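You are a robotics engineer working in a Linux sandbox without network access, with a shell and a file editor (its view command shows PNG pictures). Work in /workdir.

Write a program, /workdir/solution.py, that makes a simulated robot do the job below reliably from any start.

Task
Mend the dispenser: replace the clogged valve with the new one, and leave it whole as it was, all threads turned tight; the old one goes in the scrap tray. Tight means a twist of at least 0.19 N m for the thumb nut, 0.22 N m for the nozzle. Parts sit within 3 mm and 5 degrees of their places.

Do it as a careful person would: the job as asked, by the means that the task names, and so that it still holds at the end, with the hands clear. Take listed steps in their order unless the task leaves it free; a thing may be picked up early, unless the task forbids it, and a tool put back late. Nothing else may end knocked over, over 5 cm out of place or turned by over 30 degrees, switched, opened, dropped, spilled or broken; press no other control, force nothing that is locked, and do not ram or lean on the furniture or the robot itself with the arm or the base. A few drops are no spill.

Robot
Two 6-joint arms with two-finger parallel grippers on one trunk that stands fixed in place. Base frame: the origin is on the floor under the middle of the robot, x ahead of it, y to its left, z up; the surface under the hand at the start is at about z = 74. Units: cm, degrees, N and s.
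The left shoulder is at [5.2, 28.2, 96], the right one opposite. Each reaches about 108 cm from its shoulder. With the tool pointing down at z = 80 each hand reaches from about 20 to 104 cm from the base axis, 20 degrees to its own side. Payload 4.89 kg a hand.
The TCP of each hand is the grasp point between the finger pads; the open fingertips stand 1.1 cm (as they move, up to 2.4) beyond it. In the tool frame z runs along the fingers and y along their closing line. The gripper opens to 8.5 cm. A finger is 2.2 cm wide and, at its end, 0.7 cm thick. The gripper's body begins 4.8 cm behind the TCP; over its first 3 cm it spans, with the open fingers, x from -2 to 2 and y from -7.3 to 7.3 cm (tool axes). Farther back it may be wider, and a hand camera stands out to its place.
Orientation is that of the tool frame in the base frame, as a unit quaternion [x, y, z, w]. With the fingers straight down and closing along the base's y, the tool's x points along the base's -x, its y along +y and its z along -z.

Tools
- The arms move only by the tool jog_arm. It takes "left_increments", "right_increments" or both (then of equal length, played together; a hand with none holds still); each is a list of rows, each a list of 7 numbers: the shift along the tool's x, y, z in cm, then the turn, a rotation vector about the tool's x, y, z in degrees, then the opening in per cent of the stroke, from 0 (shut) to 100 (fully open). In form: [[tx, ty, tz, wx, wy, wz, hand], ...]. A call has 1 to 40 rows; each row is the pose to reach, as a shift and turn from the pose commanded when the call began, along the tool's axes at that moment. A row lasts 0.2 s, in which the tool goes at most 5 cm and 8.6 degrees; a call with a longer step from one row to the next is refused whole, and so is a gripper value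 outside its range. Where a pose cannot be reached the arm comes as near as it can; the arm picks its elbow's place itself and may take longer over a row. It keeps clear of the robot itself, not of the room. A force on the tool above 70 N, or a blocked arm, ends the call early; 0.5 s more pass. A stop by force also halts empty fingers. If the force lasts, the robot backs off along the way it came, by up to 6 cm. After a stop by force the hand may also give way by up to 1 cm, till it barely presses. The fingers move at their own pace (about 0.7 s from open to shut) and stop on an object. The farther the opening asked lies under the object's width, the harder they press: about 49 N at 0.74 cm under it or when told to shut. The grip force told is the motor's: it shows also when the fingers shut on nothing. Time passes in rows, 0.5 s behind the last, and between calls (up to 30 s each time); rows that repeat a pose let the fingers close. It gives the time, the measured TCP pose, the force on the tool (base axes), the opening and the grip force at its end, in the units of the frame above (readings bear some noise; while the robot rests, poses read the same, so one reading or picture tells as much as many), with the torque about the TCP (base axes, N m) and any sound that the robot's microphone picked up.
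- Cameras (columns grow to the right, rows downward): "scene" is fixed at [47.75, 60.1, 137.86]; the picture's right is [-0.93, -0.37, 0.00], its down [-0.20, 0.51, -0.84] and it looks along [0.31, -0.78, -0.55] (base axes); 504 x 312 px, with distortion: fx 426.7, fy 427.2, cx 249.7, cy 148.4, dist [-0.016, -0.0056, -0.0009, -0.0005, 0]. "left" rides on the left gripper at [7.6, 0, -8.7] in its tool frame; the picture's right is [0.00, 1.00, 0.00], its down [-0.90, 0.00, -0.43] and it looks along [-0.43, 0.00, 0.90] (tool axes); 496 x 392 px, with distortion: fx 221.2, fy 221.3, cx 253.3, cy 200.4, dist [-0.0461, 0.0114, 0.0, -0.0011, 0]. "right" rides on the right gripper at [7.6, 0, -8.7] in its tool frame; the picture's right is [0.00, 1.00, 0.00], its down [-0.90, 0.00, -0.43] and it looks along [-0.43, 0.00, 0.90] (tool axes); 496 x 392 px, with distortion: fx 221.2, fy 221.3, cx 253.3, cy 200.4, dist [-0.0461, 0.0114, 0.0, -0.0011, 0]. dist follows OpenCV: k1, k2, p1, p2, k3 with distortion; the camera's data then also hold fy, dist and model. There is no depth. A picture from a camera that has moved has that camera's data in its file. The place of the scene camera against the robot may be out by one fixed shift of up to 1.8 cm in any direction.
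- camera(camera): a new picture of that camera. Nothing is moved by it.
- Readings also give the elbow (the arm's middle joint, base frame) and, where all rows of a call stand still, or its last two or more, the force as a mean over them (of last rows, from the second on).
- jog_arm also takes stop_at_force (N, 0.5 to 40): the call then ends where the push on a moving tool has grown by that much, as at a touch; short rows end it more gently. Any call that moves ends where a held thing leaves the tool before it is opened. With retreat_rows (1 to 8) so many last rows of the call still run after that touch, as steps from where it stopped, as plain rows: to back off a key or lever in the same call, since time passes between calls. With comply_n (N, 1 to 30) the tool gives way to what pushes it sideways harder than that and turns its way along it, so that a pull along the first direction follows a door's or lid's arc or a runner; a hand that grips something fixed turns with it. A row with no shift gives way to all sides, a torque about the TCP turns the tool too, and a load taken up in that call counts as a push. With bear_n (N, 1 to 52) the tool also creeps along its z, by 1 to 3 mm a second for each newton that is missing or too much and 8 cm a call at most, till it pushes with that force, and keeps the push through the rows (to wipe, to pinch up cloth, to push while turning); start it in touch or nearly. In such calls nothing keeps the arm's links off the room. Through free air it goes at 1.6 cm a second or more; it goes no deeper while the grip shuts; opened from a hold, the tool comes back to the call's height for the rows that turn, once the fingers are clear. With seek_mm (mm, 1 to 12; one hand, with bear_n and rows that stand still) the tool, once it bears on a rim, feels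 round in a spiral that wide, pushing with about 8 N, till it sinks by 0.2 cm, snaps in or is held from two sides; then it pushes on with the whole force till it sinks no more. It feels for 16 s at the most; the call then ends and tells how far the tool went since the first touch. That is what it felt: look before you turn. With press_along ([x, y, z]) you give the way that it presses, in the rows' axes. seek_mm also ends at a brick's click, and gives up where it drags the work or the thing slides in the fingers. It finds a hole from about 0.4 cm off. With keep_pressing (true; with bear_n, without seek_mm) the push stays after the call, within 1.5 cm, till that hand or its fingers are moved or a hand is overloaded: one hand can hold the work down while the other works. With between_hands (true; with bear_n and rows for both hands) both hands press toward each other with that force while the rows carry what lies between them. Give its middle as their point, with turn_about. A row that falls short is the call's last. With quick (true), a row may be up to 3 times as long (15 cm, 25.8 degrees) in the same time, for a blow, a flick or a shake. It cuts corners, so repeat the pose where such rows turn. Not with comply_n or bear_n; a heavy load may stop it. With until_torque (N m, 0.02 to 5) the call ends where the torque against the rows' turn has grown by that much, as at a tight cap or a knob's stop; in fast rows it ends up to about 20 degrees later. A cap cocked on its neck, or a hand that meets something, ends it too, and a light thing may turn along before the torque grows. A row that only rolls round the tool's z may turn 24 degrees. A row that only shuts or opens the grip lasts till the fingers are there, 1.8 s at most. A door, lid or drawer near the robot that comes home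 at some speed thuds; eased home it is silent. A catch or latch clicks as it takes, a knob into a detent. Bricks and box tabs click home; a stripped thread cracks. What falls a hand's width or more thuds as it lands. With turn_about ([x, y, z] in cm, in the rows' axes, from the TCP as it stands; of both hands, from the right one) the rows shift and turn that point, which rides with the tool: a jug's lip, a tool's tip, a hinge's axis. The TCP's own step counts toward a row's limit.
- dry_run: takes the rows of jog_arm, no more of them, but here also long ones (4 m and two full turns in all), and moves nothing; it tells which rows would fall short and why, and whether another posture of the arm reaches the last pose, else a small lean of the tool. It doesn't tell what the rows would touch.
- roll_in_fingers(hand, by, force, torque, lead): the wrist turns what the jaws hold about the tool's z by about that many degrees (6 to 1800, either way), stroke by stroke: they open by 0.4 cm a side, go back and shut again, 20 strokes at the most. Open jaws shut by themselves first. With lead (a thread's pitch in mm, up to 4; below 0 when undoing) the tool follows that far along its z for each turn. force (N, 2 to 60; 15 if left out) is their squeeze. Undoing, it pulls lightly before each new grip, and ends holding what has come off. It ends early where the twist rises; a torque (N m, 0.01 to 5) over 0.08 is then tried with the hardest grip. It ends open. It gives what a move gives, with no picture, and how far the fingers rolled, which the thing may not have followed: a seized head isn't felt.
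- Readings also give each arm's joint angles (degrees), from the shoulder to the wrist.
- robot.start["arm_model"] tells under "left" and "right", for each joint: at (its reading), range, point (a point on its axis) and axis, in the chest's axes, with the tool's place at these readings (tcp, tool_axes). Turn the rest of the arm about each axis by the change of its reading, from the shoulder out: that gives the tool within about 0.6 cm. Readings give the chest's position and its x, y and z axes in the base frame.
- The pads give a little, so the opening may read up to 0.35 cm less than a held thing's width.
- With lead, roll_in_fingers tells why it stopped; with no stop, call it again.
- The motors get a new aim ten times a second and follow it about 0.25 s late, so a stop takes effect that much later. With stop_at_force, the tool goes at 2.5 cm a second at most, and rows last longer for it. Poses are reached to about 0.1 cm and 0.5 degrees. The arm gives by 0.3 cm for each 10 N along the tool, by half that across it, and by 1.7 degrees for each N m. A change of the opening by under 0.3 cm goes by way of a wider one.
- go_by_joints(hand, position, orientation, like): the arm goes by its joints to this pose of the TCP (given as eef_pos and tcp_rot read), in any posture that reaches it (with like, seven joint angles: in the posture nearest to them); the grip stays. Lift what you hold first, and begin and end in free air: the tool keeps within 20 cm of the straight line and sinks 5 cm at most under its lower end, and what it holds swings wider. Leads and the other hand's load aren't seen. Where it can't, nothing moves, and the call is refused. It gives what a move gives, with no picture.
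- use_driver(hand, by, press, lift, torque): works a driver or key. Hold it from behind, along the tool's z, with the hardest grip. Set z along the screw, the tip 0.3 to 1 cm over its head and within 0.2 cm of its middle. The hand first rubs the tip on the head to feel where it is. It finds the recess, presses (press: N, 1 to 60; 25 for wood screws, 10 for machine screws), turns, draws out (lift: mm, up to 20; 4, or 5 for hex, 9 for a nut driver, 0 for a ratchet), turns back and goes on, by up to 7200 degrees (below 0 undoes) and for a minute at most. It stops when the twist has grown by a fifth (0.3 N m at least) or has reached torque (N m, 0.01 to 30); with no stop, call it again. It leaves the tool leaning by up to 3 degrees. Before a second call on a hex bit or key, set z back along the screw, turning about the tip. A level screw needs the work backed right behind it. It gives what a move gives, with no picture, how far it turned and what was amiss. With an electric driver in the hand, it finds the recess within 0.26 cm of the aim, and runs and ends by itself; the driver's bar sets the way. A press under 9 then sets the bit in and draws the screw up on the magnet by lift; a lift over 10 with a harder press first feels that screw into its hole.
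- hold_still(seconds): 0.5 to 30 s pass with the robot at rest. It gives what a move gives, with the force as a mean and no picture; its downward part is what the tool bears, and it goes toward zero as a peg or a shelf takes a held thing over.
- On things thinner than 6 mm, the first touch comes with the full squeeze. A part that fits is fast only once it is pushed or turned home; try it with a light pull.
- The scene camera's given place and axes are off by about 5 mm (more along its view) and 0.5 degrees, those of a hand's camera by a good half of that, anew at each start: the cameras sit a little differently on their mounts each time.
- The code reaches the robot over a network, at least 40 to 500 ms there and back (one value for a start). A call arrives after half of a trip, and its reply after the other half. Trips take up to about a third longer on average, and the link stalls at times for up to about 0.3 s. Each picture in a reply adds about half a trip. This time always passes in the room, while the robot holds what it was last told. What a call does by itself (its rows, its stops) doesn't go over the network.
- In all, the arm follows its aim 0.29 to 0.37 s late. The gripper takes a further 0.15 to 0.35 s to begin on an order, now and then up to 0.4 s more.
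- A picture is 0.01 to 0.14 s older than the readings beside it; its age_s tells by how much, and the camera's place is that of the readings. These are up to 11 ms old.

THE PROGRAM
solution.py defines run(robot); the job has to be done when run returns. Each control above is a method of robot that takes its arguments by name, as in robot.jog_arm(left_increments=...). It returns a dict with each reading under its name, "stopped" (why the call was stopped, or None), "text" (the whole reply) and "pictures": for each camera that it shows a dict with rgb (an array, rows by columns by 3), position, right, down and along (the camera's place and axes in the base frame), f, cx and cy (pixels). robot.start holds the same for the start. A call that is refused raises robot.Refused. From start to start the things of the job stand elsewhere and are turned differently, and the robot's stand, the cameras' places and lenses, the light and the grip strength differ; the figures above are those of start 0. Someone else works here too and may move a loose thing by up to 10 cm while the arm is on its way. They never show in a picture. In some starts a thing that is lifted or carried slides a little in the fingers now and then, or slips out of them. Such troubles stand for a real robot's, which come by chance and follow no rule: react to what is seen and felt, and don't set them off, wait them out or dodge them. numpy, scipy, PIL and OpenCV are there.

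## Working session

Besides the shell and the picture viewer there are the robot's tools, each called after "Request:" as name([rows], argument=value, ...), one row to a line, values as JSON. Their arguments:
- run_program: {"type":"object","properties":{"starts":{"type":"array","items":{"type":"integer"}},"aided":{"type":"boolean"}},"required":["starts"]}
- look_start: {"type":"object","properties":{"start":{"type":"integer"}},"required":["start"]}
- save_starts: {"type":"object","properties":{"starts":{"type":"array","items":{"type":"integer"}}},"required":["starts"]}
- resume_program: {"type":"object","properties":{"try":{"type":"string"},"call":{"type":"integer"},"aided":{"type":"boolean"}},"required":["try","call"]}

Start 0 reads:
t: 0.0
left_eef_pos: [55.5, 25.72, 111.69]
left_tcp_rot: [-0.001, 1.0, 0.0, 0.0]
left_wrist_force: [0.7, 0.7, 0.6]
left_ft_torque: [-0.01, 0.02, -0.02]
left_finger_gap: 8.49
left_finger_force: 0.1
left_joint angles: [3.3, 1.7, 0.0, 92.1, 93.8, 90.0, 3.4]
left_elbow: [7.36, 41.32, 138.6]
right_eef_pos: [63.86, -30.73, 109.96]
right_tcp_rot: [0.0, 1.0, 0.0, 0.0]
right_wrist_force: [0.2, 0.9, -0.3]
right_ft_torque: [0.0, 0.03, 0.0]
right_finger_gap: 8.51
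right_finger_force: 0.1
right_joint angles: [-2.1, 11.3, 0.0, 83.8, 95.1, 90.0, -2.2]
right_elbow: [14.49, -41.39, 137.95]
chest position: [-0.01, -0.01, 96.0]
chest axes: [[1.0, 0.0004, 0.0], [-0.0004, 1.0, 0.0], [0.0, 0.0, 1.0]]
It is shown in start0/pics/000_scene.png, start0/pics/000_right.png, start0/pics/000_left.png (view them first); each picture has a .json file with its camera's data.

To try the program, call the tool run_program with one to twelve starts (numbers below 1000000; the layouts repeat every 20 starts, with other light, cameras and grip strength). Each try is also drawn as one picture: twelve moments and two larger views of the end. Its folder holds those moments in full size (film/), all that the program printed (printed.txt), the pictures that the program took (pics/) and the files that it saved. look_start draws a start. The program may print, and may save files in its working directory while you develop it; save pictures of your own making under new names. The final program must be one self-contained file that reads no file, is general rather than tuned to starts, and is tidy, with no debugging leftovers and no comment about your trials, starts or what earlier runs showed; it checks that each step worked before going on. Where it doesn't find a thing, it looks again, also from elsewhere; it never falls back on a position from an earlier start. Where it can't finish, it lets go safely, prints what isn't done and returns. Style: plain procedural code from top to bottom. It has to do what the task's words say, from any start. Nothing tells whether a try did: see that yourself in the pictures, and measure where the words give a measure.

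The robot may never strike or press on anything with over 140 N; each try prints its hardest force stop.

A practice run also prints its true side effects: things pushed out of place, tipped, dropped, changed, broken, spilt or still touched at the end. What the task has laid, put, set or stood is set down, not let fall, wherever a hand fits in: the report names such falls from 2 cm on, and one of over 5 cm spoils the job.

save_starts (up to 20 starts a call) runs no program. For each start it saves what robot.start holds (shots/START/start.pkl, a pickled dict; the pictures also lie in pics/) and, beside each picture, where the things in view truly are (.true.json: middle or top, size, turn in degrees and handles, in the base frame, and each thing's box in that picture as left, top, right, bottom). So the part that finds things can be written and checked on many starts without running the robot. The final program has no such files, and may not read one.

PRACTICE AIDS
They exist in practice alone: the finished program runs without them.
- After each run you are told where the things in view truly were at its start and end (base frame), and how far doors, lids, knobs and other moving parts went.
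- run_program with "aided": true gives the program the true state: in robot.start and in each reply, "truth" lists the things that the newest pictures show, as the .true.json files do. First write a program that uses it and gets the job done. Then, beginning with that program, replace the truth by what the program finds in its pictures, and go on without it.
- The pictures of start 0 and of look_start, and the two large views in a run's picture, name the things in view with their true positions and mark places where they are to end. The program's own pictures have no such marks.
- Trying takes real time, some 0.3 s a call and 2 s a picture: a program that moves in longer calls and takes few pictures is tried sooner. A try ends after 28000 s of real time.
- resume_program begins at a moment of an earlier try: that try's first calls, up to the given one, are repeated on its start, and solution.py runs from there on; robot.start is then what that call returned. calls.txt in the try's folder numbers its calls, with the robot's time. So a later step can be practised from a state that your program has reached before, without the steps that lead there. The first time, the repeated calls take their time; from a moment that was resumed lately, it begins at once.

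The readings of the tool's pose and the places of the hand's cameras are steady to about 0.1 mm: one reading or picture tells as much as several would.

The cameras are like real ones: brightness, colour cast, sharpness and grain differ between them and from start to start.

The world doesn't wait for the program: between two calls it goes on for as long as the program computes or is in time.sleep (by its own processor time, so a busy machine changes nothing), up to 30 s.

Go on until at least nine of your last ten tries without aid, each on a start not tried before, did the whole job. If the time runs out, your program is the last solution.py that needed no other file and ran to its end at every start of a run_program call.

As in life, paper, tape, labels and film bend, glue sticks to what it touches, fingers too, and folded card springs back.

```bash
cd /workdir; ls -laR . | head -50; cat start0/pics/*.json; nproc; free -g
```

```text
.:
total 16
drwxr-xr-x  4 agent agent 4096 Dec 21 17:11 .
drwxr-xr-x 22 root  root  4096 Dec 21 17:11 ..
drwxr-xr-x  2 agent agent 4096 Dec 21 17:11 pics
drwxr-xr-x  3 agent agent 4096 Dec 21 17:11 start0

./pics:
total 8
drwxr-xr-x 2 agent agent 4096 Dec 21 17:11 .
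drwxr-xr-x 4 agent agent 4096 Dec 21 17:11 ..

./start0:
total 12
drwxr-xr-x 3 agent agent 4096 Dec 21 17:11 .
drwxr-xr-x 4 agent agent 4096 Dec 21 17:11 ..
drwxr-xr-x 2 agent agent 4096 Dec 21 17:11 pics

./start0/pics:
total 724
drwxr-xr-x 2 agent agent   4096 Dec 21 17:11 .
drwxr-xr-x 3 agent agent   4096 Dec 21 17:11 ..
-rw-r--r-- 1 agent agent    269 Jan  1  1970 000_left.json
-rw-r--r-- 1 agent agent 232407 Jan  1  1970 000_left.png
-rw-r--r-- 1 agent agent    270 Jan  1  1970 000_right.json
-rw-r--r-- 1 agent agent 249258 Jan  1  1970 000_right.png
-rw-r--r-- 1 agent agent    276 Jan  1  1970 000_scene.json
-rw-r--r-- 1 agent agent 236532 Jan  1  1970 000_scene.png
{"position": [47.93, 25.65, 120.38], "right": [-0.0019, 1.0, -0.0001], "down": [0.9032, 0.0017, 0.4293], "along": [0.4293, 0.0007, -0.9032], "f": 221.2, "cx": 253.3, "cy": 200.4, "fy": 221.3, "dist": [-0.0461, 0.0114, 0.0, -0.0011, 0], "model": "radial", "age_s": 0.02}{"position": [56.31, -30.75, 118.65], "right": [-0.0018, 1.0, 0.0004], "down": [0.9032, 0.0015, 0.4292], "along": [0.4292, 0.0011, -0.9032], "f": 221.2, "cx": 253.3, "cy": 200.4, "fy": 221.3, "dist": [-0.0461, 0.0114, 0.0, -0.0011, 0], "model": "radial", "age_s": 0.034}{"position": [47.75, 60.1, 137.86], "right": [-0.9272, -0.3746, 0.0], "down": [-0.2047, 0.5066, -0.8375], "along": [0.3137, -0.7766, -0.5464], "f": 426.7, "cx": 249.7, "cy": 148.4, "fy": 427.2, "dist": [-0.016, -0.0056, -0.0009, -0.0005, 0], "model": "radial", "age_s": 0.057}2
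               total        used        free      shared  buff/cache   available
Mem:               3           0           3           0           0           3
Swap:              0           0           0
```

View /workdir/start0/pics/000_scene.png

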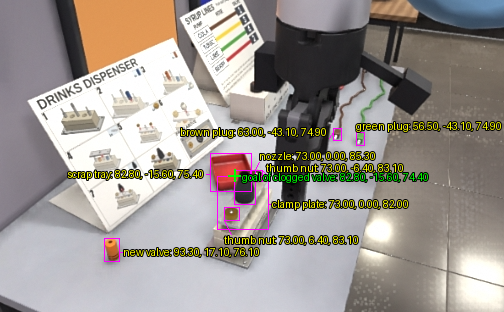

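View /workdir/start0/pics/000_right.png

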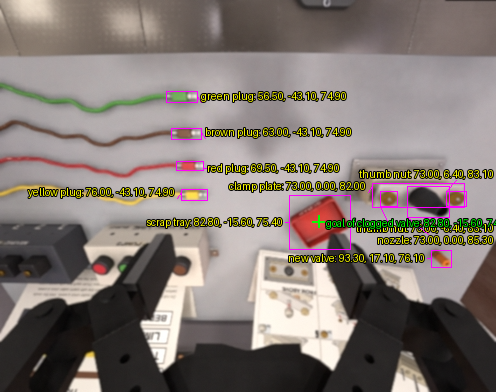

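View /workdir/start0/pics/000_left.png

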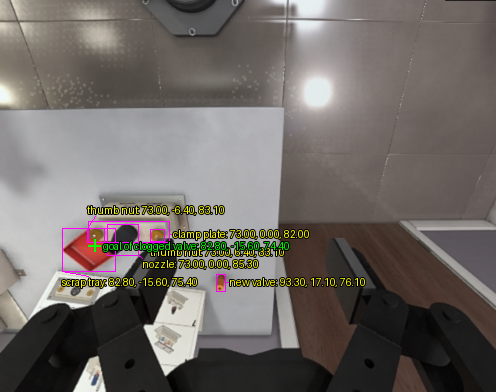

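Request:
save_starts(starts=[0,1,2,3,4,5,6,7,8,9,10,11,12,13,14,15,16,17,18,19])

```text
shots/0: start.pkl, pics/000_scene.true.json, pics/000_right.true.json, pics/000_left.true.json
shots/1: start.pkl, pics/000_scene.true.json, pics/000_right.true.json, pics/000_left.true.json
shots/2: start.pkl, pics/000_scene.true.json, pics/000_right.true.json, pics/000_left.true.json
shots/3: start.pkl, pics/000_scene.true.json, pics/000_right.true.json, pics/000_left.true.json
shots/4: start.pkl, pics/000_scene.true.json, pics/000_right.true.json, pics/000_left.true.json
shots/5: start.pkl, pics/000_scene.true.json, pics/000_right.true.json, pics/000_left.true.json
shots/6: start.pkl, pics/000_scene.true.json, pics/000_right.true.json, pics/000_left.true.json
shots/7: start.pkl, pics/000_scene.true.json, pics/000_right.true.json, pics/000_left.true.json
shots/8: start.pkl, pics/000_scene.true.json, pics/000_right.true.json, pics/000_left.true.json
shots/9: start.pkl, pics/000_scene.true.json, pics/000_right.true.json, pics/000_left.true.json
shots/10: start.pkl, pics/000_scene.true.json, pics/000_right.true.json, pics/000_left.true.json
shots/11: start.pkl, pics/000_scene.true.json, pics/000_right.true.json, pics/000_left.true.json
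shots/12: start.pkl, pics/000_scene.true.json, pics/000_right.true.json, pics/000_left.true.json
shots/13: start.pkl, pics/000_scene.true.json, pics/000_right.true.json, pics/000_left.true.json
shots/14: start.pkl, pics/000_scene.true.json, pics/000_right.true.json, pics/000_left.true.json
shots/15: start.pkl, pics/000_scene.true.json, pics/000_right.true.json, pics/000_left.true.json
shots/16: start.pkl, pics/000_scene.true.json, pics/000_right.true.json, pics/000_left.true.json
shots/17: start.pkl, pics/000_scene.true.json, pics/000_right.true.json, pics/000_left.true.json
shots/18: start.pkl, pics/000_scene.true.json, pics/000_right.true.json, pics/000_left.true.json
shots/19: start.pkl, pics/000_scene.true.json, pics/000_right.true.json, pics/000_left.true.json
```

```bash
cd /workdir; ls -R shots/0; cat shots/0/pics/000_scene.true.json; echo; python3 -c "
import pickle
d=pickle.load(open('shots/0/start.pkl','rb'))
for k,v in d.items():
    if k=='pictures':
        for c,p in v.items(): print(c,{a:(b if a!='rgb' else b.shape) for a,b in p.items()})
    else: print(k,repr(v))
"; python3 -V; pip list 2>/dev/null
```

```text
shots/0:
pics
start.pkl

shots/0/pics:
000_left.json
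000_left.png
000_left.true.json
000_right.json
000_right.png
000_right.true.json
000_scene.json
000_scene.png
000_scene.true.json
{"time_s": 0.0, "things": [{"name": "new valve", "centre": [93.3, 17.1, 76.1], "size": [2.2, 2.2, 4.2], "yaw": 40.0, "tilt": 0, "foot_top_z": [74.0, 78.2], "box": [104, 238, 119, 261]}, {"name": "clamp plate", "centre": [73.0, 0.0, 82.0], "size": [16.0, 4.4, 0.8], "yaw": -90.0, "tilt": 0, "foot_top_z": [81.6, 82.4], "box": [217, 176, 268, 229]}, {"name": "thumb nut", "centre": [73.0, 6.4, 83.1], "size": [2.6, 2.6, 1.5], "yaw": -90.0, "tilt": 0, "foot_top_z": [82.4, 83.9], "box": [224, 207, 239, 220]}, {"name": "thumb nut", "centre": [73.0, -6.4, 83.1], "size": [2.6, 2.6, 1.5], "yaw": -90.0, "tilt": 0, "foot_top_z": [82.4, 83.9], "box": [250, 170, 262, 181]}, {"name": "nozzle", "centre": [73.0, 0.0, 85.3], "size": [4.0, 4.0, 5.8], "yaw": -90.0, "tilt": 0, "foot_top_z": [82.4, 88.2], "box": [234, 170, 255, 204]}, {"name": "scrap", "top": [82.8, -15.6, 74.4], "size": [10.4, 8.4], "yaw": -55.0}, {"name": "brown plug", "centre": [63.0, -43.1, 74.9], "size": [1.8, 1.8, 4.4], "yaw": 0.0, "tilt": 90, "foot_top_z": [74.0, 75.8], "box": [333, 128, 341, 140]}, {"name": "red plug", "centre": [69.5, -43.1, 74.9], "size": [1.8, 1.8, 4.4], "yaw": 0.0, "tilt": 90, "foot_top_z": [74.0, 75.8]}, {"name": "green plug", "centre": [56.5, -43.1, 74.9], "size": [1.8, 1.8, 4.4], "yaw": 0.0, "tilt": 90, "foot_top_z": [74.0, 75.8], "box": [356, 132, 364, 145]}, {"name": "yellow plug", "centre": [76.0, -43.1, 74.9], "size": [1.8, 1.8, 4.4], "yaw": 0.0, "tilt": 90, "foot_top_z": [74.0, 75.8]}, {"name": "scrap tray", "centre": [82.8, -15.6, 75.4], "size": [11.0, 9.0, 2.8], "yaw": -55.0, "tilt": 0, "foot_top_z": [74.0, 76.8], "box": [210, 153, 251, 191]}]}
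stopped None
text 't: 0.0\nleft_eef_pos: [55.5, 25.72, 111.69]\nleft_tcp_rot: [-0.001, 1.0, 0.0, 0.0]\nleft_wrist_force: [0.7, 0.7, 0.6]\nleft_ft_torque: [-0.01, 0.02, -0.02]\nleft_finger_gap: 8.49\nleft_finger_force: 0.1\nleft_joint angles: [3.3, 1.7, 0.0, 92.1, 93.8, 90.0, 3.4]\nleft_elbow: [7.36, 41.32, 138.6]\nright_eef_pos: [63.86, -30.73, 109.96]\nright_tcp_rot: [0.0, 1.0, 0.0, 0.0]\nright_wrist_force: [0.2, 0.9, -0.3]\nright_ft_torque: [0.0, 0.03, 0.0]\nright_finger_gap: 8.51\nright_finger_force: 0.1\nright_joint angles: [-2.1, 11.3, 0.0, 83.8, 95.1, 90.0, -2.2]\nright_elbow: [14.49, -41.39, 137.95]\nchest position: [-0.01, -0.01, 96.0]\nchest axes: [[1.0, 0.0004, 0.0], [-0.0004, 1.0, 0.0], [0.0, 0.0, 1.0]]'
t 0.0
left_eef_pos [55.5, 25.72, 111.69]
left_tcp_rot [-0.001, 1.0, 0.0, 0.0]
left_wrist_force [0.7, 0.7, 0.6]
left_ft_torque [-0.01, 0.02, -0.02]
left_finger_gap 8.49
left_finger_force 0.1
left_joint angles [3.3, 1.7, 0.0, 92.1, 93.8, 90.0, 3.4]
left_elbow [7.36, 41.32, 138.6]
right_eef_pos [63.86, -30.73, 109.96]
right_tcp_rot [0.0, 1.0, 0.0, 0.0]
right_wrist_force [0.2, 0.9, -0.3]
right_ft_torque [0.0, 0.03, 0.0]
right_finger_gap 8.51
right_finger_force 0.1
right_joint angles [-2.1, 11.3, 0.0, 83.8, 95.1, 90.0, -2.2]
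right_elbow [14.49, -41.39, 137.95]
chest position [-0.01, -0.01, 96.0]
chest axes [[1.0, 0.0004, 0.0], [-0.0004, 1.0, 0.0], [0.0, 0.0, 1.0]]
scene {'position': array([ 47.75,  60.1 , 137.86]), 'right': array([-0.9272, -0.3746,  0.    ]), 'down': array([-0.2047,  0.5066, -0.8375]), 'along': array([ 0.3137, -0.7766, -0.5464]), 'f': 426.7, 'cx': 249.7, 'cy': 148.4, 'fy': 427.2, 'dist': array([-0.016 , -0.0056, -0.0009, -0.0005,  0.    ]), 'model': 'radial', 'age_s': 0.057, 'rgb': (312, 504, 3)}
right {'position': array([ 56.31, -30.75, 118.65]), 'right': array([-1.8e-03,  1.0e+00,  4.0e-04]), 'down': array([0.9032, 0.0015, 0.4292]), 'along': array([ 0.4292,  0.0011, -0.9032]), 'f': 221.2, 'cx': 253.3, 'cy': 200.4, 'fy': 221.3, 'dist': array([-0.0461,  0.0114,  0.    , -0.0011,  0.    ]), 'model': 'radial', 'age_s': 0.034, 'rgb': (392, 496, 3)}
left {'position': array([ 47.93,  25.65, 120.38]), 'right': array([-1.9e-03,  1.0e+00, -1.0e-04]), 'down': array([0.9032, 0.0017, 0.4293]), 'along': array([ 4.293e-01,  7.000e-04, -9.032e-01]), 'f': 221.2, 'cx': 253.3, 'cy': 200.4, 'fy': 221.3, 'dist': array([-0.0461,  0.0114,  0.    , -0.0011,  0.    ]), 'model': 'radial', 'age_s': 0.02, 'rgb': (392, 496, 3)}
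arm_model {'left': {'at': [3.33, 1.69, 0.0, 92.11, 93.82, 89.98, 3.36], 'range': [[-170.0, 170.0], [-95.0, 112.0], [0.0, 0.0], [2.0, 164.0], [-66.0, 273.0], [-170.0, 170.0], [-175.0, 175.0]], 'point': [[6.0, 42.0, 0.0], [5.2, 28.22, 0.0], [5.2, 28.22, 0.0], [7.21, 41.23, 42.48], [46.26, 38.95, 39.88], [45.52, 26.28, 39.88], [55.51, 25.69, 29.88]], 'axis': [[0.0, 0.0, -1.0], [0.0581, 0.9983, 0.0], [0.0, 0.0, 0.0], [0.0581, 0.9983, 0.0], [-0.0581, -0.9983, 0.0], [0.9983, -0.0581, 0.0002], [-0.0002, 0.0003, 1.0]], 'slides': [False, False, False, False, False, False, False], 'tcp': [55.51, 25.69, 15.68], 'tool_axes': [[-1.0, -0.0006, -0.0002], [-0.0006, 1.0, -0.0003], [0.0002, -0.0003, -1.0]]}, 'right': {'at': [-2.14, 11.33, 0.0, 83.77, 95.11, 90.01, -2.16], 'range': [[-170.0, 170.0], [-95.0, 112.0], [0.0, 0.0], [2.0, 164.0], [-66.0, 273.0], [-170.0, 170.0], [-175.0, 175.0]], 'point': [[6.0, -42.0, 0.0], [6.52, -28.21, 0.0], [6.52, -28.21, 0.0], [14.37, -41.61, 41.67], [53.39, -43.07, 38.18], [53.86, -30.38, 38.18], [63.86, -30.75, 28.18]], 'axis': [[0.0, 0.0, 1.0], [0.0373, 0.9993, 0.0], [0.0, 0.0, 0.0], [0.0373, 0.9993, 0.0], [-0.0373, -0.9993, 0.0], [-0.9993, 0.0373, 0.0], [0.0, -0.0001, -1.0]], 'slides': [False, False, False, False, False, False, False], 'tcp': [63.86, -30.75, 13.98], 'tool_axes': [[-1.0, -0.0004, 0.0], [-0.0004, 1.0, -0.0001], [0.0, -0.0001, -1.0]]}}
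Python 3.13.15
```

```bash
cd /workdir; python3 -c "
import json,pickle
for s in range(20):
    T={}
    d=pickle.load(open(f'shots/{s}/start.pkl','rb'))
    print('---',s,d['left_eef_pos'],d['right_eef_pos'],d['pictures']['scene']['position'], d['chest position'])
    seen=set()
    for c in ['scene','left','right']:
        for t in json.load(open(f'shots/{s}/pics/000_{c}.true.json'))['things']:
            k=(t['name'],tuple(t.get('centre',t.get('top'))))
            if k in seen or 'plug' in t['name']: continue
            seen.add(k)
            print('  ',t['name'],t.get('centre',t.get('top')),t['size'],t['yaw'],t.get('tilt'),t.get('foot_top_z'), {a:b for a,b in t.items() if a not in ('name','centre','top','size','yaw','tilt','foot_top_z','box')})
"
python3 -c "
import pickle,numpy as np,cv2
for c in ['scene','left','right']:
  ims=[pickle.load(open(f'shots/{s}/start.pkl','rb'))['pictures'][c]['rgb'] for s in range(20)]
  for h in range(2):
    im=np.vstack([np.hstack(ims[h*10+r*4:h*10+r*4+4] if r<2 else ims[h*10+8:h*10+10]+[ims[0]*0]*2) for r in range(3)])
    cv2.imwrite(f'pics/m_{c}_{h}.png',im[...,::-1])
"
```

```text
--- 0 [55.5, 25.72, 111.69] [63.86, -30.73, 109.96] [ 47.75  60.1  137.86] [-0.01, -0.01, 96.0]
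   new valve [93.3, 17.1, 76.1] [2.2, 2.2, 4.2] 40.0 0 [74.0, 78.2] {}
   clamp plate [73.0, 0.0, 82.0] [16.0, 4.4, 0.8] -90.0 0 [81.6, 82.4] {}
   thumb nut [73.0, 6.4, 83.1] [2.6, 2.6, 1.5] -90.0 0 [82.4, 83.9] {}
   thumb nut [73.0, -6.4, 83.1] [2.6, 2.6, 1.5] -90.0 0 [82.4, 83.9] {}
   nozzle [73.0, 0.0, 85.3] [4.0, 4.0, 5.8] -90.0 0 [82.4, 88.2] {}
   scrap [82.8, -15.6, 74.4] [10.4, 8.4] -55.0 None None {}
   scrap tray [82.8, -15.6, 75.4] [11.0, 9.0, 2.8] -55.0 0 [74.0, 76.8] {}
--- 1 [56.25, 24.86, 105.29] [58.35, -22.71, 112.59] [ 53.47 -62.39 141.36] [-0.01, -0.0, 95.99]
   new valve [73.2, 25.3, 76.1] [2.2, 2.2, 4.2] -159.0 0 [74.0, 78.2] {}
   clamp plate [73.0, 5.0, 82.0] [16.0, 4.4, 0.8] -90.0 0 [81.6, 82.4] {}
   thumb nut [73.0, 11.4, 83.1] [2.6, 2.6, 1.5] -90.0 0 [82.4, 83.9] {}
   thumb nut [73.0, -1.4, 83.1] [2.6, 2.6, 1.5] -90.0 0 [82.4, 83.9] {}
   nozzle [73.0, 5.0, 85.3] [4.0, 4.0, 5.8] -90.0 0 [82.4, 88.2] {}
   scrap [85.1, -6.3, 74.4] [10.4, 8.4] -124.0 None None {}
--- 2 [62.37, 39.53, 113.99] [53.33, -17.3, 109.8] [ 56.63 -44.38 159.43] [-0.0, -0.02, 96.01]
   new valve [73.7, 30.2, 76.1] [2.2, 2.2, 4.2] -32.0 0 [74.0, 78.2] {}
   clamp plate [68.0, 10.0, 82.0] [16.0, 4.4, 0.8] -90.0 0 [81.6, 82.4] {}
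   thumb nut [68.0, 16.4, 83.1] [2.6, 2.6, 1.5] -90.0 0 [82.4, 83.9] {}
   thumb nut [68.0, 3.6, 83.1] [2.6, 2.6, 1.5] -90.0 0 [82.4, 83.9] {}
   nozzle [68.0, 10.0, 85.3] [4.0, 4.0, 5.8] -90.0 0 [82.4, 88.2] {}
   scrap [62.4, -7.9, 74.4] [10.4, 8.4] -110.0 None None {}
   scrap tray [62.4, -7.9, 75.4] [11.0, 9.0, 2.8] -110.0 0 [74.0, 76.8] {}
--- 3 [67.28, 28.43, 108.25] [52.53, -19.48, 111.45] [ 25.04 -86.22 159.71] [-0.0, -0.01, 95.99]
   new valve [72.5, 14.6, 76.1] [2.2, 2.2, 4.2] -50.0 0 [74.0, 78.2] {}
   clamp plate [73.0, 0.0, 82.0] [16.0, 4.4, 0.8] -90.0 0 [81.6, 82.4] {}
   thumb nut [73.0, 6.4, 83.1] [2.6, 2.6, 1.5] -90.0 0 [82.4, 83.9] {}
   thumb nut [73.0, -6.4, 83.1] [2.6, 2.6, 1.5] -90.0 0 [82.4, 83.9] {}
   nozzle [73.0, 0.0, 85.3] [4.0, 4.0, 5.8] -90.0 0 [82.4, 88.2] {}
   scrap [79.6, -22.0, 74.4] [10.4, 8.4] -73.0 None None {}
--- 4 [62.81, 43.28, 107.5] [62.31, -22.63, 111.02] [ 41.54  83.45 110.02] [0.01, -0.0, 95.99]
   water valve [73.0, 6.8, 79.5] [2.2, 2.2, 4.2] -90.0 0 [77.4, 81.6] {}
   new valve [82.0, 18.3, 76.1] [2.2, 2.2, 4.2] -61.0 0 [74.0, 78.2] {}
   clamp plate [73.0, 10.0, 82.0] [16.0, 4.4, 0.8] -90.0 0 [81.6, 82.4] {}
   thumb nut [73.0, 16.4, 83.1] [2.6, 2.6, 1.5] -90.0 0 [82.4, 83.9] {}
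   thumb nut [73.0, 3.6, 83.1] [2.6, 2.6, 1.5] -90.0 0 [82.4, 83.9] {}
   nozzle [73.0, 10.0, 85.3] [4.0, 4.0, 5.8] -90.0 0 [82.4, 88.2] {}
   clogged valve [73.0, 13.2, 79.5] [2.2, 2.2, 4.2] -90.0 0 [77.4, 81.6] {}
   scrap [73.1, -8.5, 74.4] [10.4, 8.4] 80.0 None None {}
   scrap tray [73.1, -8.5, 75.4] [11.0, 9.0, 2.8] 80.0 0 [74.0, 76.8] {}
--- 5 [59.25, 28.83, 105.07] [53.61, -16.47, 110.65] [ 65.37  63.43 147.44] [0.0, -0.0, 96.0]
   new valve [87.0, 24.2, 76.1] [2.2, 2.2, 4.2] 4.0 0 [74.0, 78.2] {}
   clamp plate [78.0, 10.0, 82.0] [16.0, 4.4, 0.8] -90.0 0 [81.6, 82.4] {}
   thumb nut [78.0, 16.4, 83.1] [2.6, 2.6, 1.5] -90.0 0 [82.4, 83.9] {}
   thumb nut [78.0, 3.6, 83.1] [2.6, 2.6, 1.5] -90.0 0 [82.4, 83.9] {}
   nozzle [78.0, 10.0, 85.3] [4.0, 4.0, 5.8] -90.0 0 [82.4, 88.2] {}
   scrap [86.3, -12.3, 74.4] [10.4, 8.4] -86.0 None None {}
--- 6 [56.75, 24.47, 111.25] [56.24, -23.7, 111.63] [ 33.11 -88.66 157.83] [0.01, 0.01, 95.99]
   new valve [77.2, -4.7, 76.1] [2.2, 2.2, 4.2] -179.0 0 [74.0, 78.2] {}
   clamp plate [68.0, 5.0, 82.0] [16.0, 4.4, 0.8] -90.0 0 [81.6, 82.4] {}
   thumb nut [68.0, 11.4, 83.1] [2.6, 2.6, 1.5] -90.0 0 [82.4, 83.9] {}
   thumb nut [68.0, -1.4, 83.1] [2.6, 2.6, 1.5] -90.0 0 [82.4, 83.9] {}
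   nozzle [68.0, 5.0, 85.3] [4.0, 4.0, 5.8] -90.0 0 [82.4, 88.2] {}
   scrap [73.3, -19.1, 74.4] [10.4, 8.4] -96.0 None None {}
   scrap tray [73.3, -19.1, 75.4] [11.0, 9.0, 2.8] -96.0 0 [74.0, 76.8] {}
--- 7 [53.9, 15.35, 112.09] [51.54, -22.05, 107.58] [ 57.95 -50.07 156.78] [-0.01, -0.01, 96.0]
   new valve [63.6, 19.9, 76.1] [2.2, 2.2, 4.2] 138.0 0 [74.0, 78.2] {}
   clamp plate [68.0, 0.0, 82.0] [16.0, 4.4, 0.8] -90.0 0 [81.6, 82.4] {}
   thumb nut [68.0, 6.4, 83.1] [2.6, 2.6, 1.5] -90.0 0 [82.4, 83.9] {}
   thumb nut [68.0, -6.4, 83.1] [2.6, 2.6, 1.5] -90.0 0 [82.4, 83.9] {}
   nozzle [68.0, 0.0, 85.3] [4.0, 4.0, 5.8] -90.0 0 [82.4, 88.2] {}
   scrap [72.5, -23.5, 74.4] [10.4, 8.4] -88.0 None None {}
   scrap tray [72.5, -23.5, 75.4] [11.0, 9.0, 2.8] -88.0 0 [74.0, 76.8] {}
--- 8 [60.22, 41.11, 105.31] [53.58, -16.5, 113.99] [ 21.62 -28.31 148.55] [0.02, 0.0, 96.0]
   new valve [69.6, 31.9, 76.1] [2.2, 2.2, 4.2] -78.0 0 [74.0, 78.2] {}
   clamp plate [68.0, 10.0, 82.0] [16.0, 4.4, 0.8] -90.0 0 [81.6, 82.4] {}
   thumb nut [68.0, 16.4, 83.1] [2.6, 2.6, 1.5] -90.0 0 [82.4, 83.9] {}
   thumb nut [68.0, 3.6, 83.1] [2.6, 2.6, 1.5] -90.0 0 [82.4, 83.9] {}
   nozzle [68.0, 10.0, 85.3] [4.0, 4.0, 5.8] -90.0 0 [82.4, 88.2] {}
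   scrap [66.6, -9.7, 74.4] [10.4, 8.4] -66.0 None None {}
   scrap tray [66.6, -9.7, 75.4] [11.0, 9.0, 2.8] -66.0 0 [74.0, 76.8] {}
--- 9 [52.52, 19.62, 113.21] [69.58, -34.77, 104.61] [ 46.31  -1.61 170.79] [-0.0, 0.01, 95.99]
   new valve [77.4, 4.5, 76.1] [2.2, 2.2, 4.2] -78.0 0 [74.0, 78.2] {}
   clamp plate [68.0, 0.0, 82.0] [16.0, 4.4, 0.8] -90.0 0 [81.6, 82.4] {}
   thumb nut [68.0, 6.4, 83.1] [2.6, 2.6, 1.5] -90.0 0 [82.4, 83.9] {}
   thumb nut [68.0, -6.4, 83.1] [2.6, 2.6, 1.5] -90.0 0 [82.4, 83.9] {}
   nozzle [68.0, 0.0, 85.3] [4.0, 4.0, 5.8] -90.0 0 [82.4, 88.2] {}
   scrap [69.8, -18.6, 74.4] [10.4, 8.4] -87.0 None None {}
   scrap tray [69.8, -18.6, 75.4] [11.0, 9.0, 2.8] -87.0 0 [74.0, 76.8] {}
--- 10 [62.58, 29.67, 108.14] [58.34, -16.31, 112.25] [ 50.74 -55.5  137.98] [0.02, 0.0, 96.0]
   new valve [74.4, 18.0, 76.1] [2.2, 2.2, 4.2] 9.0 0 [74.0, 78.2] {}
   clamp plate [78.0, 5.0, 82.0] [16.0, 4.4, 0.8] -90.0 0 [81.6, 82.4] {}
   thumb nut [78.0, 11.4, 83.1] [2.6, 2.6, 1.5] -90.0 0 [82.4, 83.9] {}
   thumb nut [78.0, -1.4, 83.1] [2.6, 2.6, 1.5] -90.0 0 [82.4, 83.9] {}
   nozzle [78.0, 5.0, 85.3] [4.0, 4.0, 5.8] -90.0 0 [82.4, 88.2] {}
   scrap [85.0, -14.7, 74.4] [10.4, 8.4] -78.0 None None {}
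--- 11 [62.98, 19.13, 105.58] [49.9, -25.55, 115.32] [ 23.8  -87.56 157.44] [0.01, -0.01, 96.0]
   new valve [78.6, -1.2, 76.1] [2.2, 2.2, 4.2] -120.0 0 [74.0, 78.2] {}
   clamp plate [63.0, 0.0, 82.0] [16.0, 4.4, 0.8] -90.0 0 [81.6, 82.4] {}
   thumb nut [63.0, 6.4, 83.1] [2.6, 2.6, 1.5] -90.0 0 [82.4, 83.9] {}
   thumb nut [63.0, -6.4, 83.1] [2.6, 2.6, 1.5] -90.0 0 [82.4, 83.9] {}
   nozzle [63.0, 0.0, 85.3] [4.0, 4.0, 5.8] -90.0 0 [82.4, 88.2] {}
   scrap [64.2, -20.9, 74.4] [10.4, 8.4] -96.0 None None {}
   scrap tray [64.2, -20.9, 75.4] [11.0, 9.0, 2.8] -96.0 0 [74.0, 76.8] {}
--- 12 [59.75, 25.04, 109.54] [59.15, -31.39, 111.64] [ -2.82  76.97 150.7 ] [0.01, 0.01, 95.99]
   new valve [80.6, 19.5, 76.1] [2.2, 2.2, 4.2] -111.0 0 [74.0, 78.2] {}
   clamp plate [58.0, 0.0, 82.0] [16.0, 4.4, 0.8] -90.0 0 [81.6, 82.4] {}
   thumb nut [58.0, 6.4, 83.1] [2.6, 2.6, 1.5] -90.0 0 [82.4, 83.9] {}
   thumb nut [58.0, -6.4, 83.1] [2.6, 2.6, 1.5] -90.0 0 [82.4, 83.9] {}
   nozzle [58.0, 0.0, 85.3] [4.0, 4.0, 5.8] -90.0 0 [82.4, 88.2] {}
   scrap [59.0, -18.3, 74.4] [10.4, 8.4] -103.0 None None {}
   scrap tray [59.0, -18.3, 75.4] [11.0, 9.0, 2.8] -103.0 0 [74.0, 76.8] {}
   leaflet [81.3, -7.8, 87.3] [42.0, 19.3, 26.5] -88.0 0 [74.0, 100.5] {}
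--- 13 [66.62, 29.12, 108.34] [53.38, -17.1, 109.47] [  9.4   52.8  132.36] [-0.0, 0.0, 96.01]
   water valve [58.0, 1.8, 79.5] [2.2, 2.2, 4.2] -90.0 0 [77.4, 81.6] {}
   new valve [50.4, 16.0, 76.1] [2.2, 2.2, 4.2] 115.0 0 [74.0, 78.2] {}
   clamp plate [58.0, 5.0, 82.0] [16.0, 4.4, 0.8] -90.0 0 [81.6, 82.4] {}
   thumb nut [58.0, 11.4, 83.1] [2.6, 2.6, 1.5] -90.0 0 [82.4, 83.9] {}
   thumb nut [58.0, -1.4, 83.1] [2.6, 2.6, 1.5] -90.0 0 [82.4, 83.9] {}
   nozzle [58.0, 5.0, 85.3] [4.0, 4.0, 5.8] -90.0 0 [82.4, 88.2] {}
   clogged valve [58.0, 8.2, 79.5] [2.2, 2.2, 4.2] -90.0 0 [77.4, 81.6] {}
   scrap [58.5, -15.1, 74.4] [10.4, 8.4] -57.0 None None {}
   scrap tray [58.5, -15.1, 75.4] [11.0, 9.0, 2.8] -57.0 0 [74.0, 76.8] {}
   leaflet [86.9, 8.0, 87.3] [42.0, 19.3, 26.5] -84.0 0 [74.0, 100.5] {}
--- 14 [52.41, 19.91, 115.17] [50.13, -25.05, 104.62] [ 20.12  53.41 134.08] [-0.01, -0.01, 96.01]
   new valve [74.8, -12.2, 76.1] [2.2, 2.2, 4.2] -89.0 0 [74.0, 78.2] {}
   clamp plate [63.0, 0.0, 82.0] [16.0, 4.4, 0.8] -90.0 0 [81.6, 82.4] {}
   thumb nut [63.0, 6.4, 83.1] [2.6, 2.6, 1.5] -90.0 0 [82.4, 83.9] {}
   thumb nut [63.0, -6.4, 83.1] [2.6, 2.6, 1.5] -90.0 0 [82.4, 83.9] {}
   nozzle [63.0, 0.0, 85.3] [4.0, 4.0, 5.8] -90.0 0 [82.4, 88.2] {}
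   scrap [66.5, -25.0, 74.4] [10.4, 8.4] -108.0 None None {}
   scrap tray [66.5, -25.0, 75.4] [11.0, 9.0, 2.8] -108.0 0 [74.0, 76.8] {}
--- 15 [54.91, 30.9, 111.36] [60.77, -28.82, 111.74] [ 22.65  60.14 136.16] [-0.01, 0.01, 96.01]
   new valve [65.1, 20.6, 76.1] [2.2, 2.2, 4.2] -40.0 0 [74.0, 78.2] {}
   clamp plate [58.0, 5.0, 82.0] [16.0, 4.4, 0.8] -90.0 0 [81.6, 82.4] {}
   thumb nut [58.0, 11.4, 83.1] [2.6, 2.6, 1.5] -90.0 0 [82.4, 83.9] {}
   thumb nut [58.0, -1.4, 83.1] [2.6, 2.6, 1.5] -90.0 0 [82.4, 83.9] {}
   nozzle [58.0, 5.0, 85.3] [4.0, 4.0, 5.8] -90.0 0 [82.4, 88.2] {}
   scrap [57.8, -17.3, 74.4] [10.4, 8.4] -90.0 None None {}
   scrap tray [57.8, -17.3, 75.4] [11.0, 9.0, 2.8] -90.0 0 [74.0, 76.8] {}
   leaflet [84.0, -5.4, 87.3] [42.0, 19.3, 26.5] -81.0 0 [74.0, 100.5] {}
--- 16 [61.23, 19.89, 112.48] [52.13, -34.28, 110.68] [ 37.29   6.61 173.02] [-0.01, 0.01, 96.02]
   new valve [72.9, 18.9, 76.1] [2.2, 2.2, 4.2] 133.0 0 [74.0, 78.2] {}
   clamp plate [63.0, -5.0, 82.0] [16.0, 4.4, 0.8] -90.0 0 [81.6, 82.4] {}
   thumb nut [63.0, 1.4, 83.1] [2.6, 2.6, 1.5] -90.0 0 [82.4, 83.9] {}
   thumb nut [63.0, -11.4, 83.1] [2.6, 2.6, 1.5] -90.0 0 [82.4, 83.9] {}
   nozzle [63.0, -5.0, 85.3] [4.0, 4.0, 5.8] -90.0 0 [82.4, 88.2] {}
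   scrap [71.9, -29.5, 74.4] [10.4, 8.4] -97.0 None None {}
   scrap tray [71.9, -29.5, 75.4] [11.0, 9.0, 2.8] -97.0 0 [74.0, 76.8] {}
--- 17 [52.65, 19.2, 114.37] [60.72, -24.68, 111.91] [ 38.28  85.09 170.72] [0.02, 0.0, 96.02]
   new valve [76.9, 20.8, 76.1] [2.2, 2.2, 4.2] 95.0 0 [74.0, 78.2] {}
   clamp plate [68.0, 5.0, 82.0] [16.0, 4.4, 0.8] -90.0 0 [81.6, 82.4] {}
   thumb nut [68.0, 11.4, 83.1] [2.6, 2.6, 1.5] -90.0 0 [82.4, 83.9] {}
   thumb nut [68.0, -1.4, 83.1] [2.6, 2.6, 1.5] -90.0 0 [82.4, 83.9] {}
   nozzle [68.0, 5.0, 85.3] [4.0, 4.0, 5.8] -90.0 0 [82.4, 88.2] {}
   scrap [66.1, -15.9, 74.4] [10.4, 8.4] -102.0 None None {}
   scrap tray [66.1, -15.9, 75.4] [11.0, 9.0, 2.8] -102.0 0 [74.0, 76.8] {}
--- 18 [59.06, 38.2, 108.19] [54.39, -13.49, 108.71] [ 56.21 -45.85 148.39] [0.02, 0.0, 95.99]
   new valve [72.3, 0.4, 76.1] [2.2, 2.2, 4.2] 65.0 0 [74.0, 78.2] {}
   clamp plate [73.0, 15.0, 82.0] [16.0, 4.4, 0.8] -90.0 0 [81.6, 82.4] {}
   thumb nut [73.0, 21.4, 83.1] [2.6, 2.6, 1.5] -90.0 0 [82.4, 83.9] {}
   thumb nut [73.0, 8.6, 83.1] [2.6, 2.6, 1.5] -90.0 0 [82.4, 83.9] {}
   nozzle [73.0, 15.0, 85.3] [4.0, 4.0, 5.8] -90.0 0 [82.4, 88.2] {}
   scrap [85.6, -5.6, 74.4] [10.4, 8.4] -97.0 None None {}
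--- 19 [57.75, 40.45, 113.81] [58.23, -16.58, 111.03] [ 11.59  92.53 159.33] [0.01, 0.01, 96.0]
   new valve [78.3, 18.2, 76.1] [2.2, 2.2, 4.2] -172.0 0 [74.0, 78.2] {}
   clamp plate [68.0, 10.0, 82.0] [16.0, 4.4, 0.8] -90.0 0 [81.6, 82.4] {}
   thumb nut [68.0, 16.4, 83.1] [2.6, 2.6, 1.5] -90.0 0 [82.4, 83.9] {}
   thumb nut [68.0, 3.6, 83.1] [2.6, 2.6, 1.5] -90.0 0 [82.4, 83.9] {}
   nozzle [68.0, 10.0, 85.3] [4.0, 4.0, 5.8] -90.0 0 [82.4, 88.2] {}
   scrap [71.4, -9.1, 74.4] [10.4, 8.4] -152.0 None None {}
   scrap tray [71.4, -9.1, 75.4] [11.0, 9.0, 2.8] -152.0 0 [74.0, 76.8] {}
```

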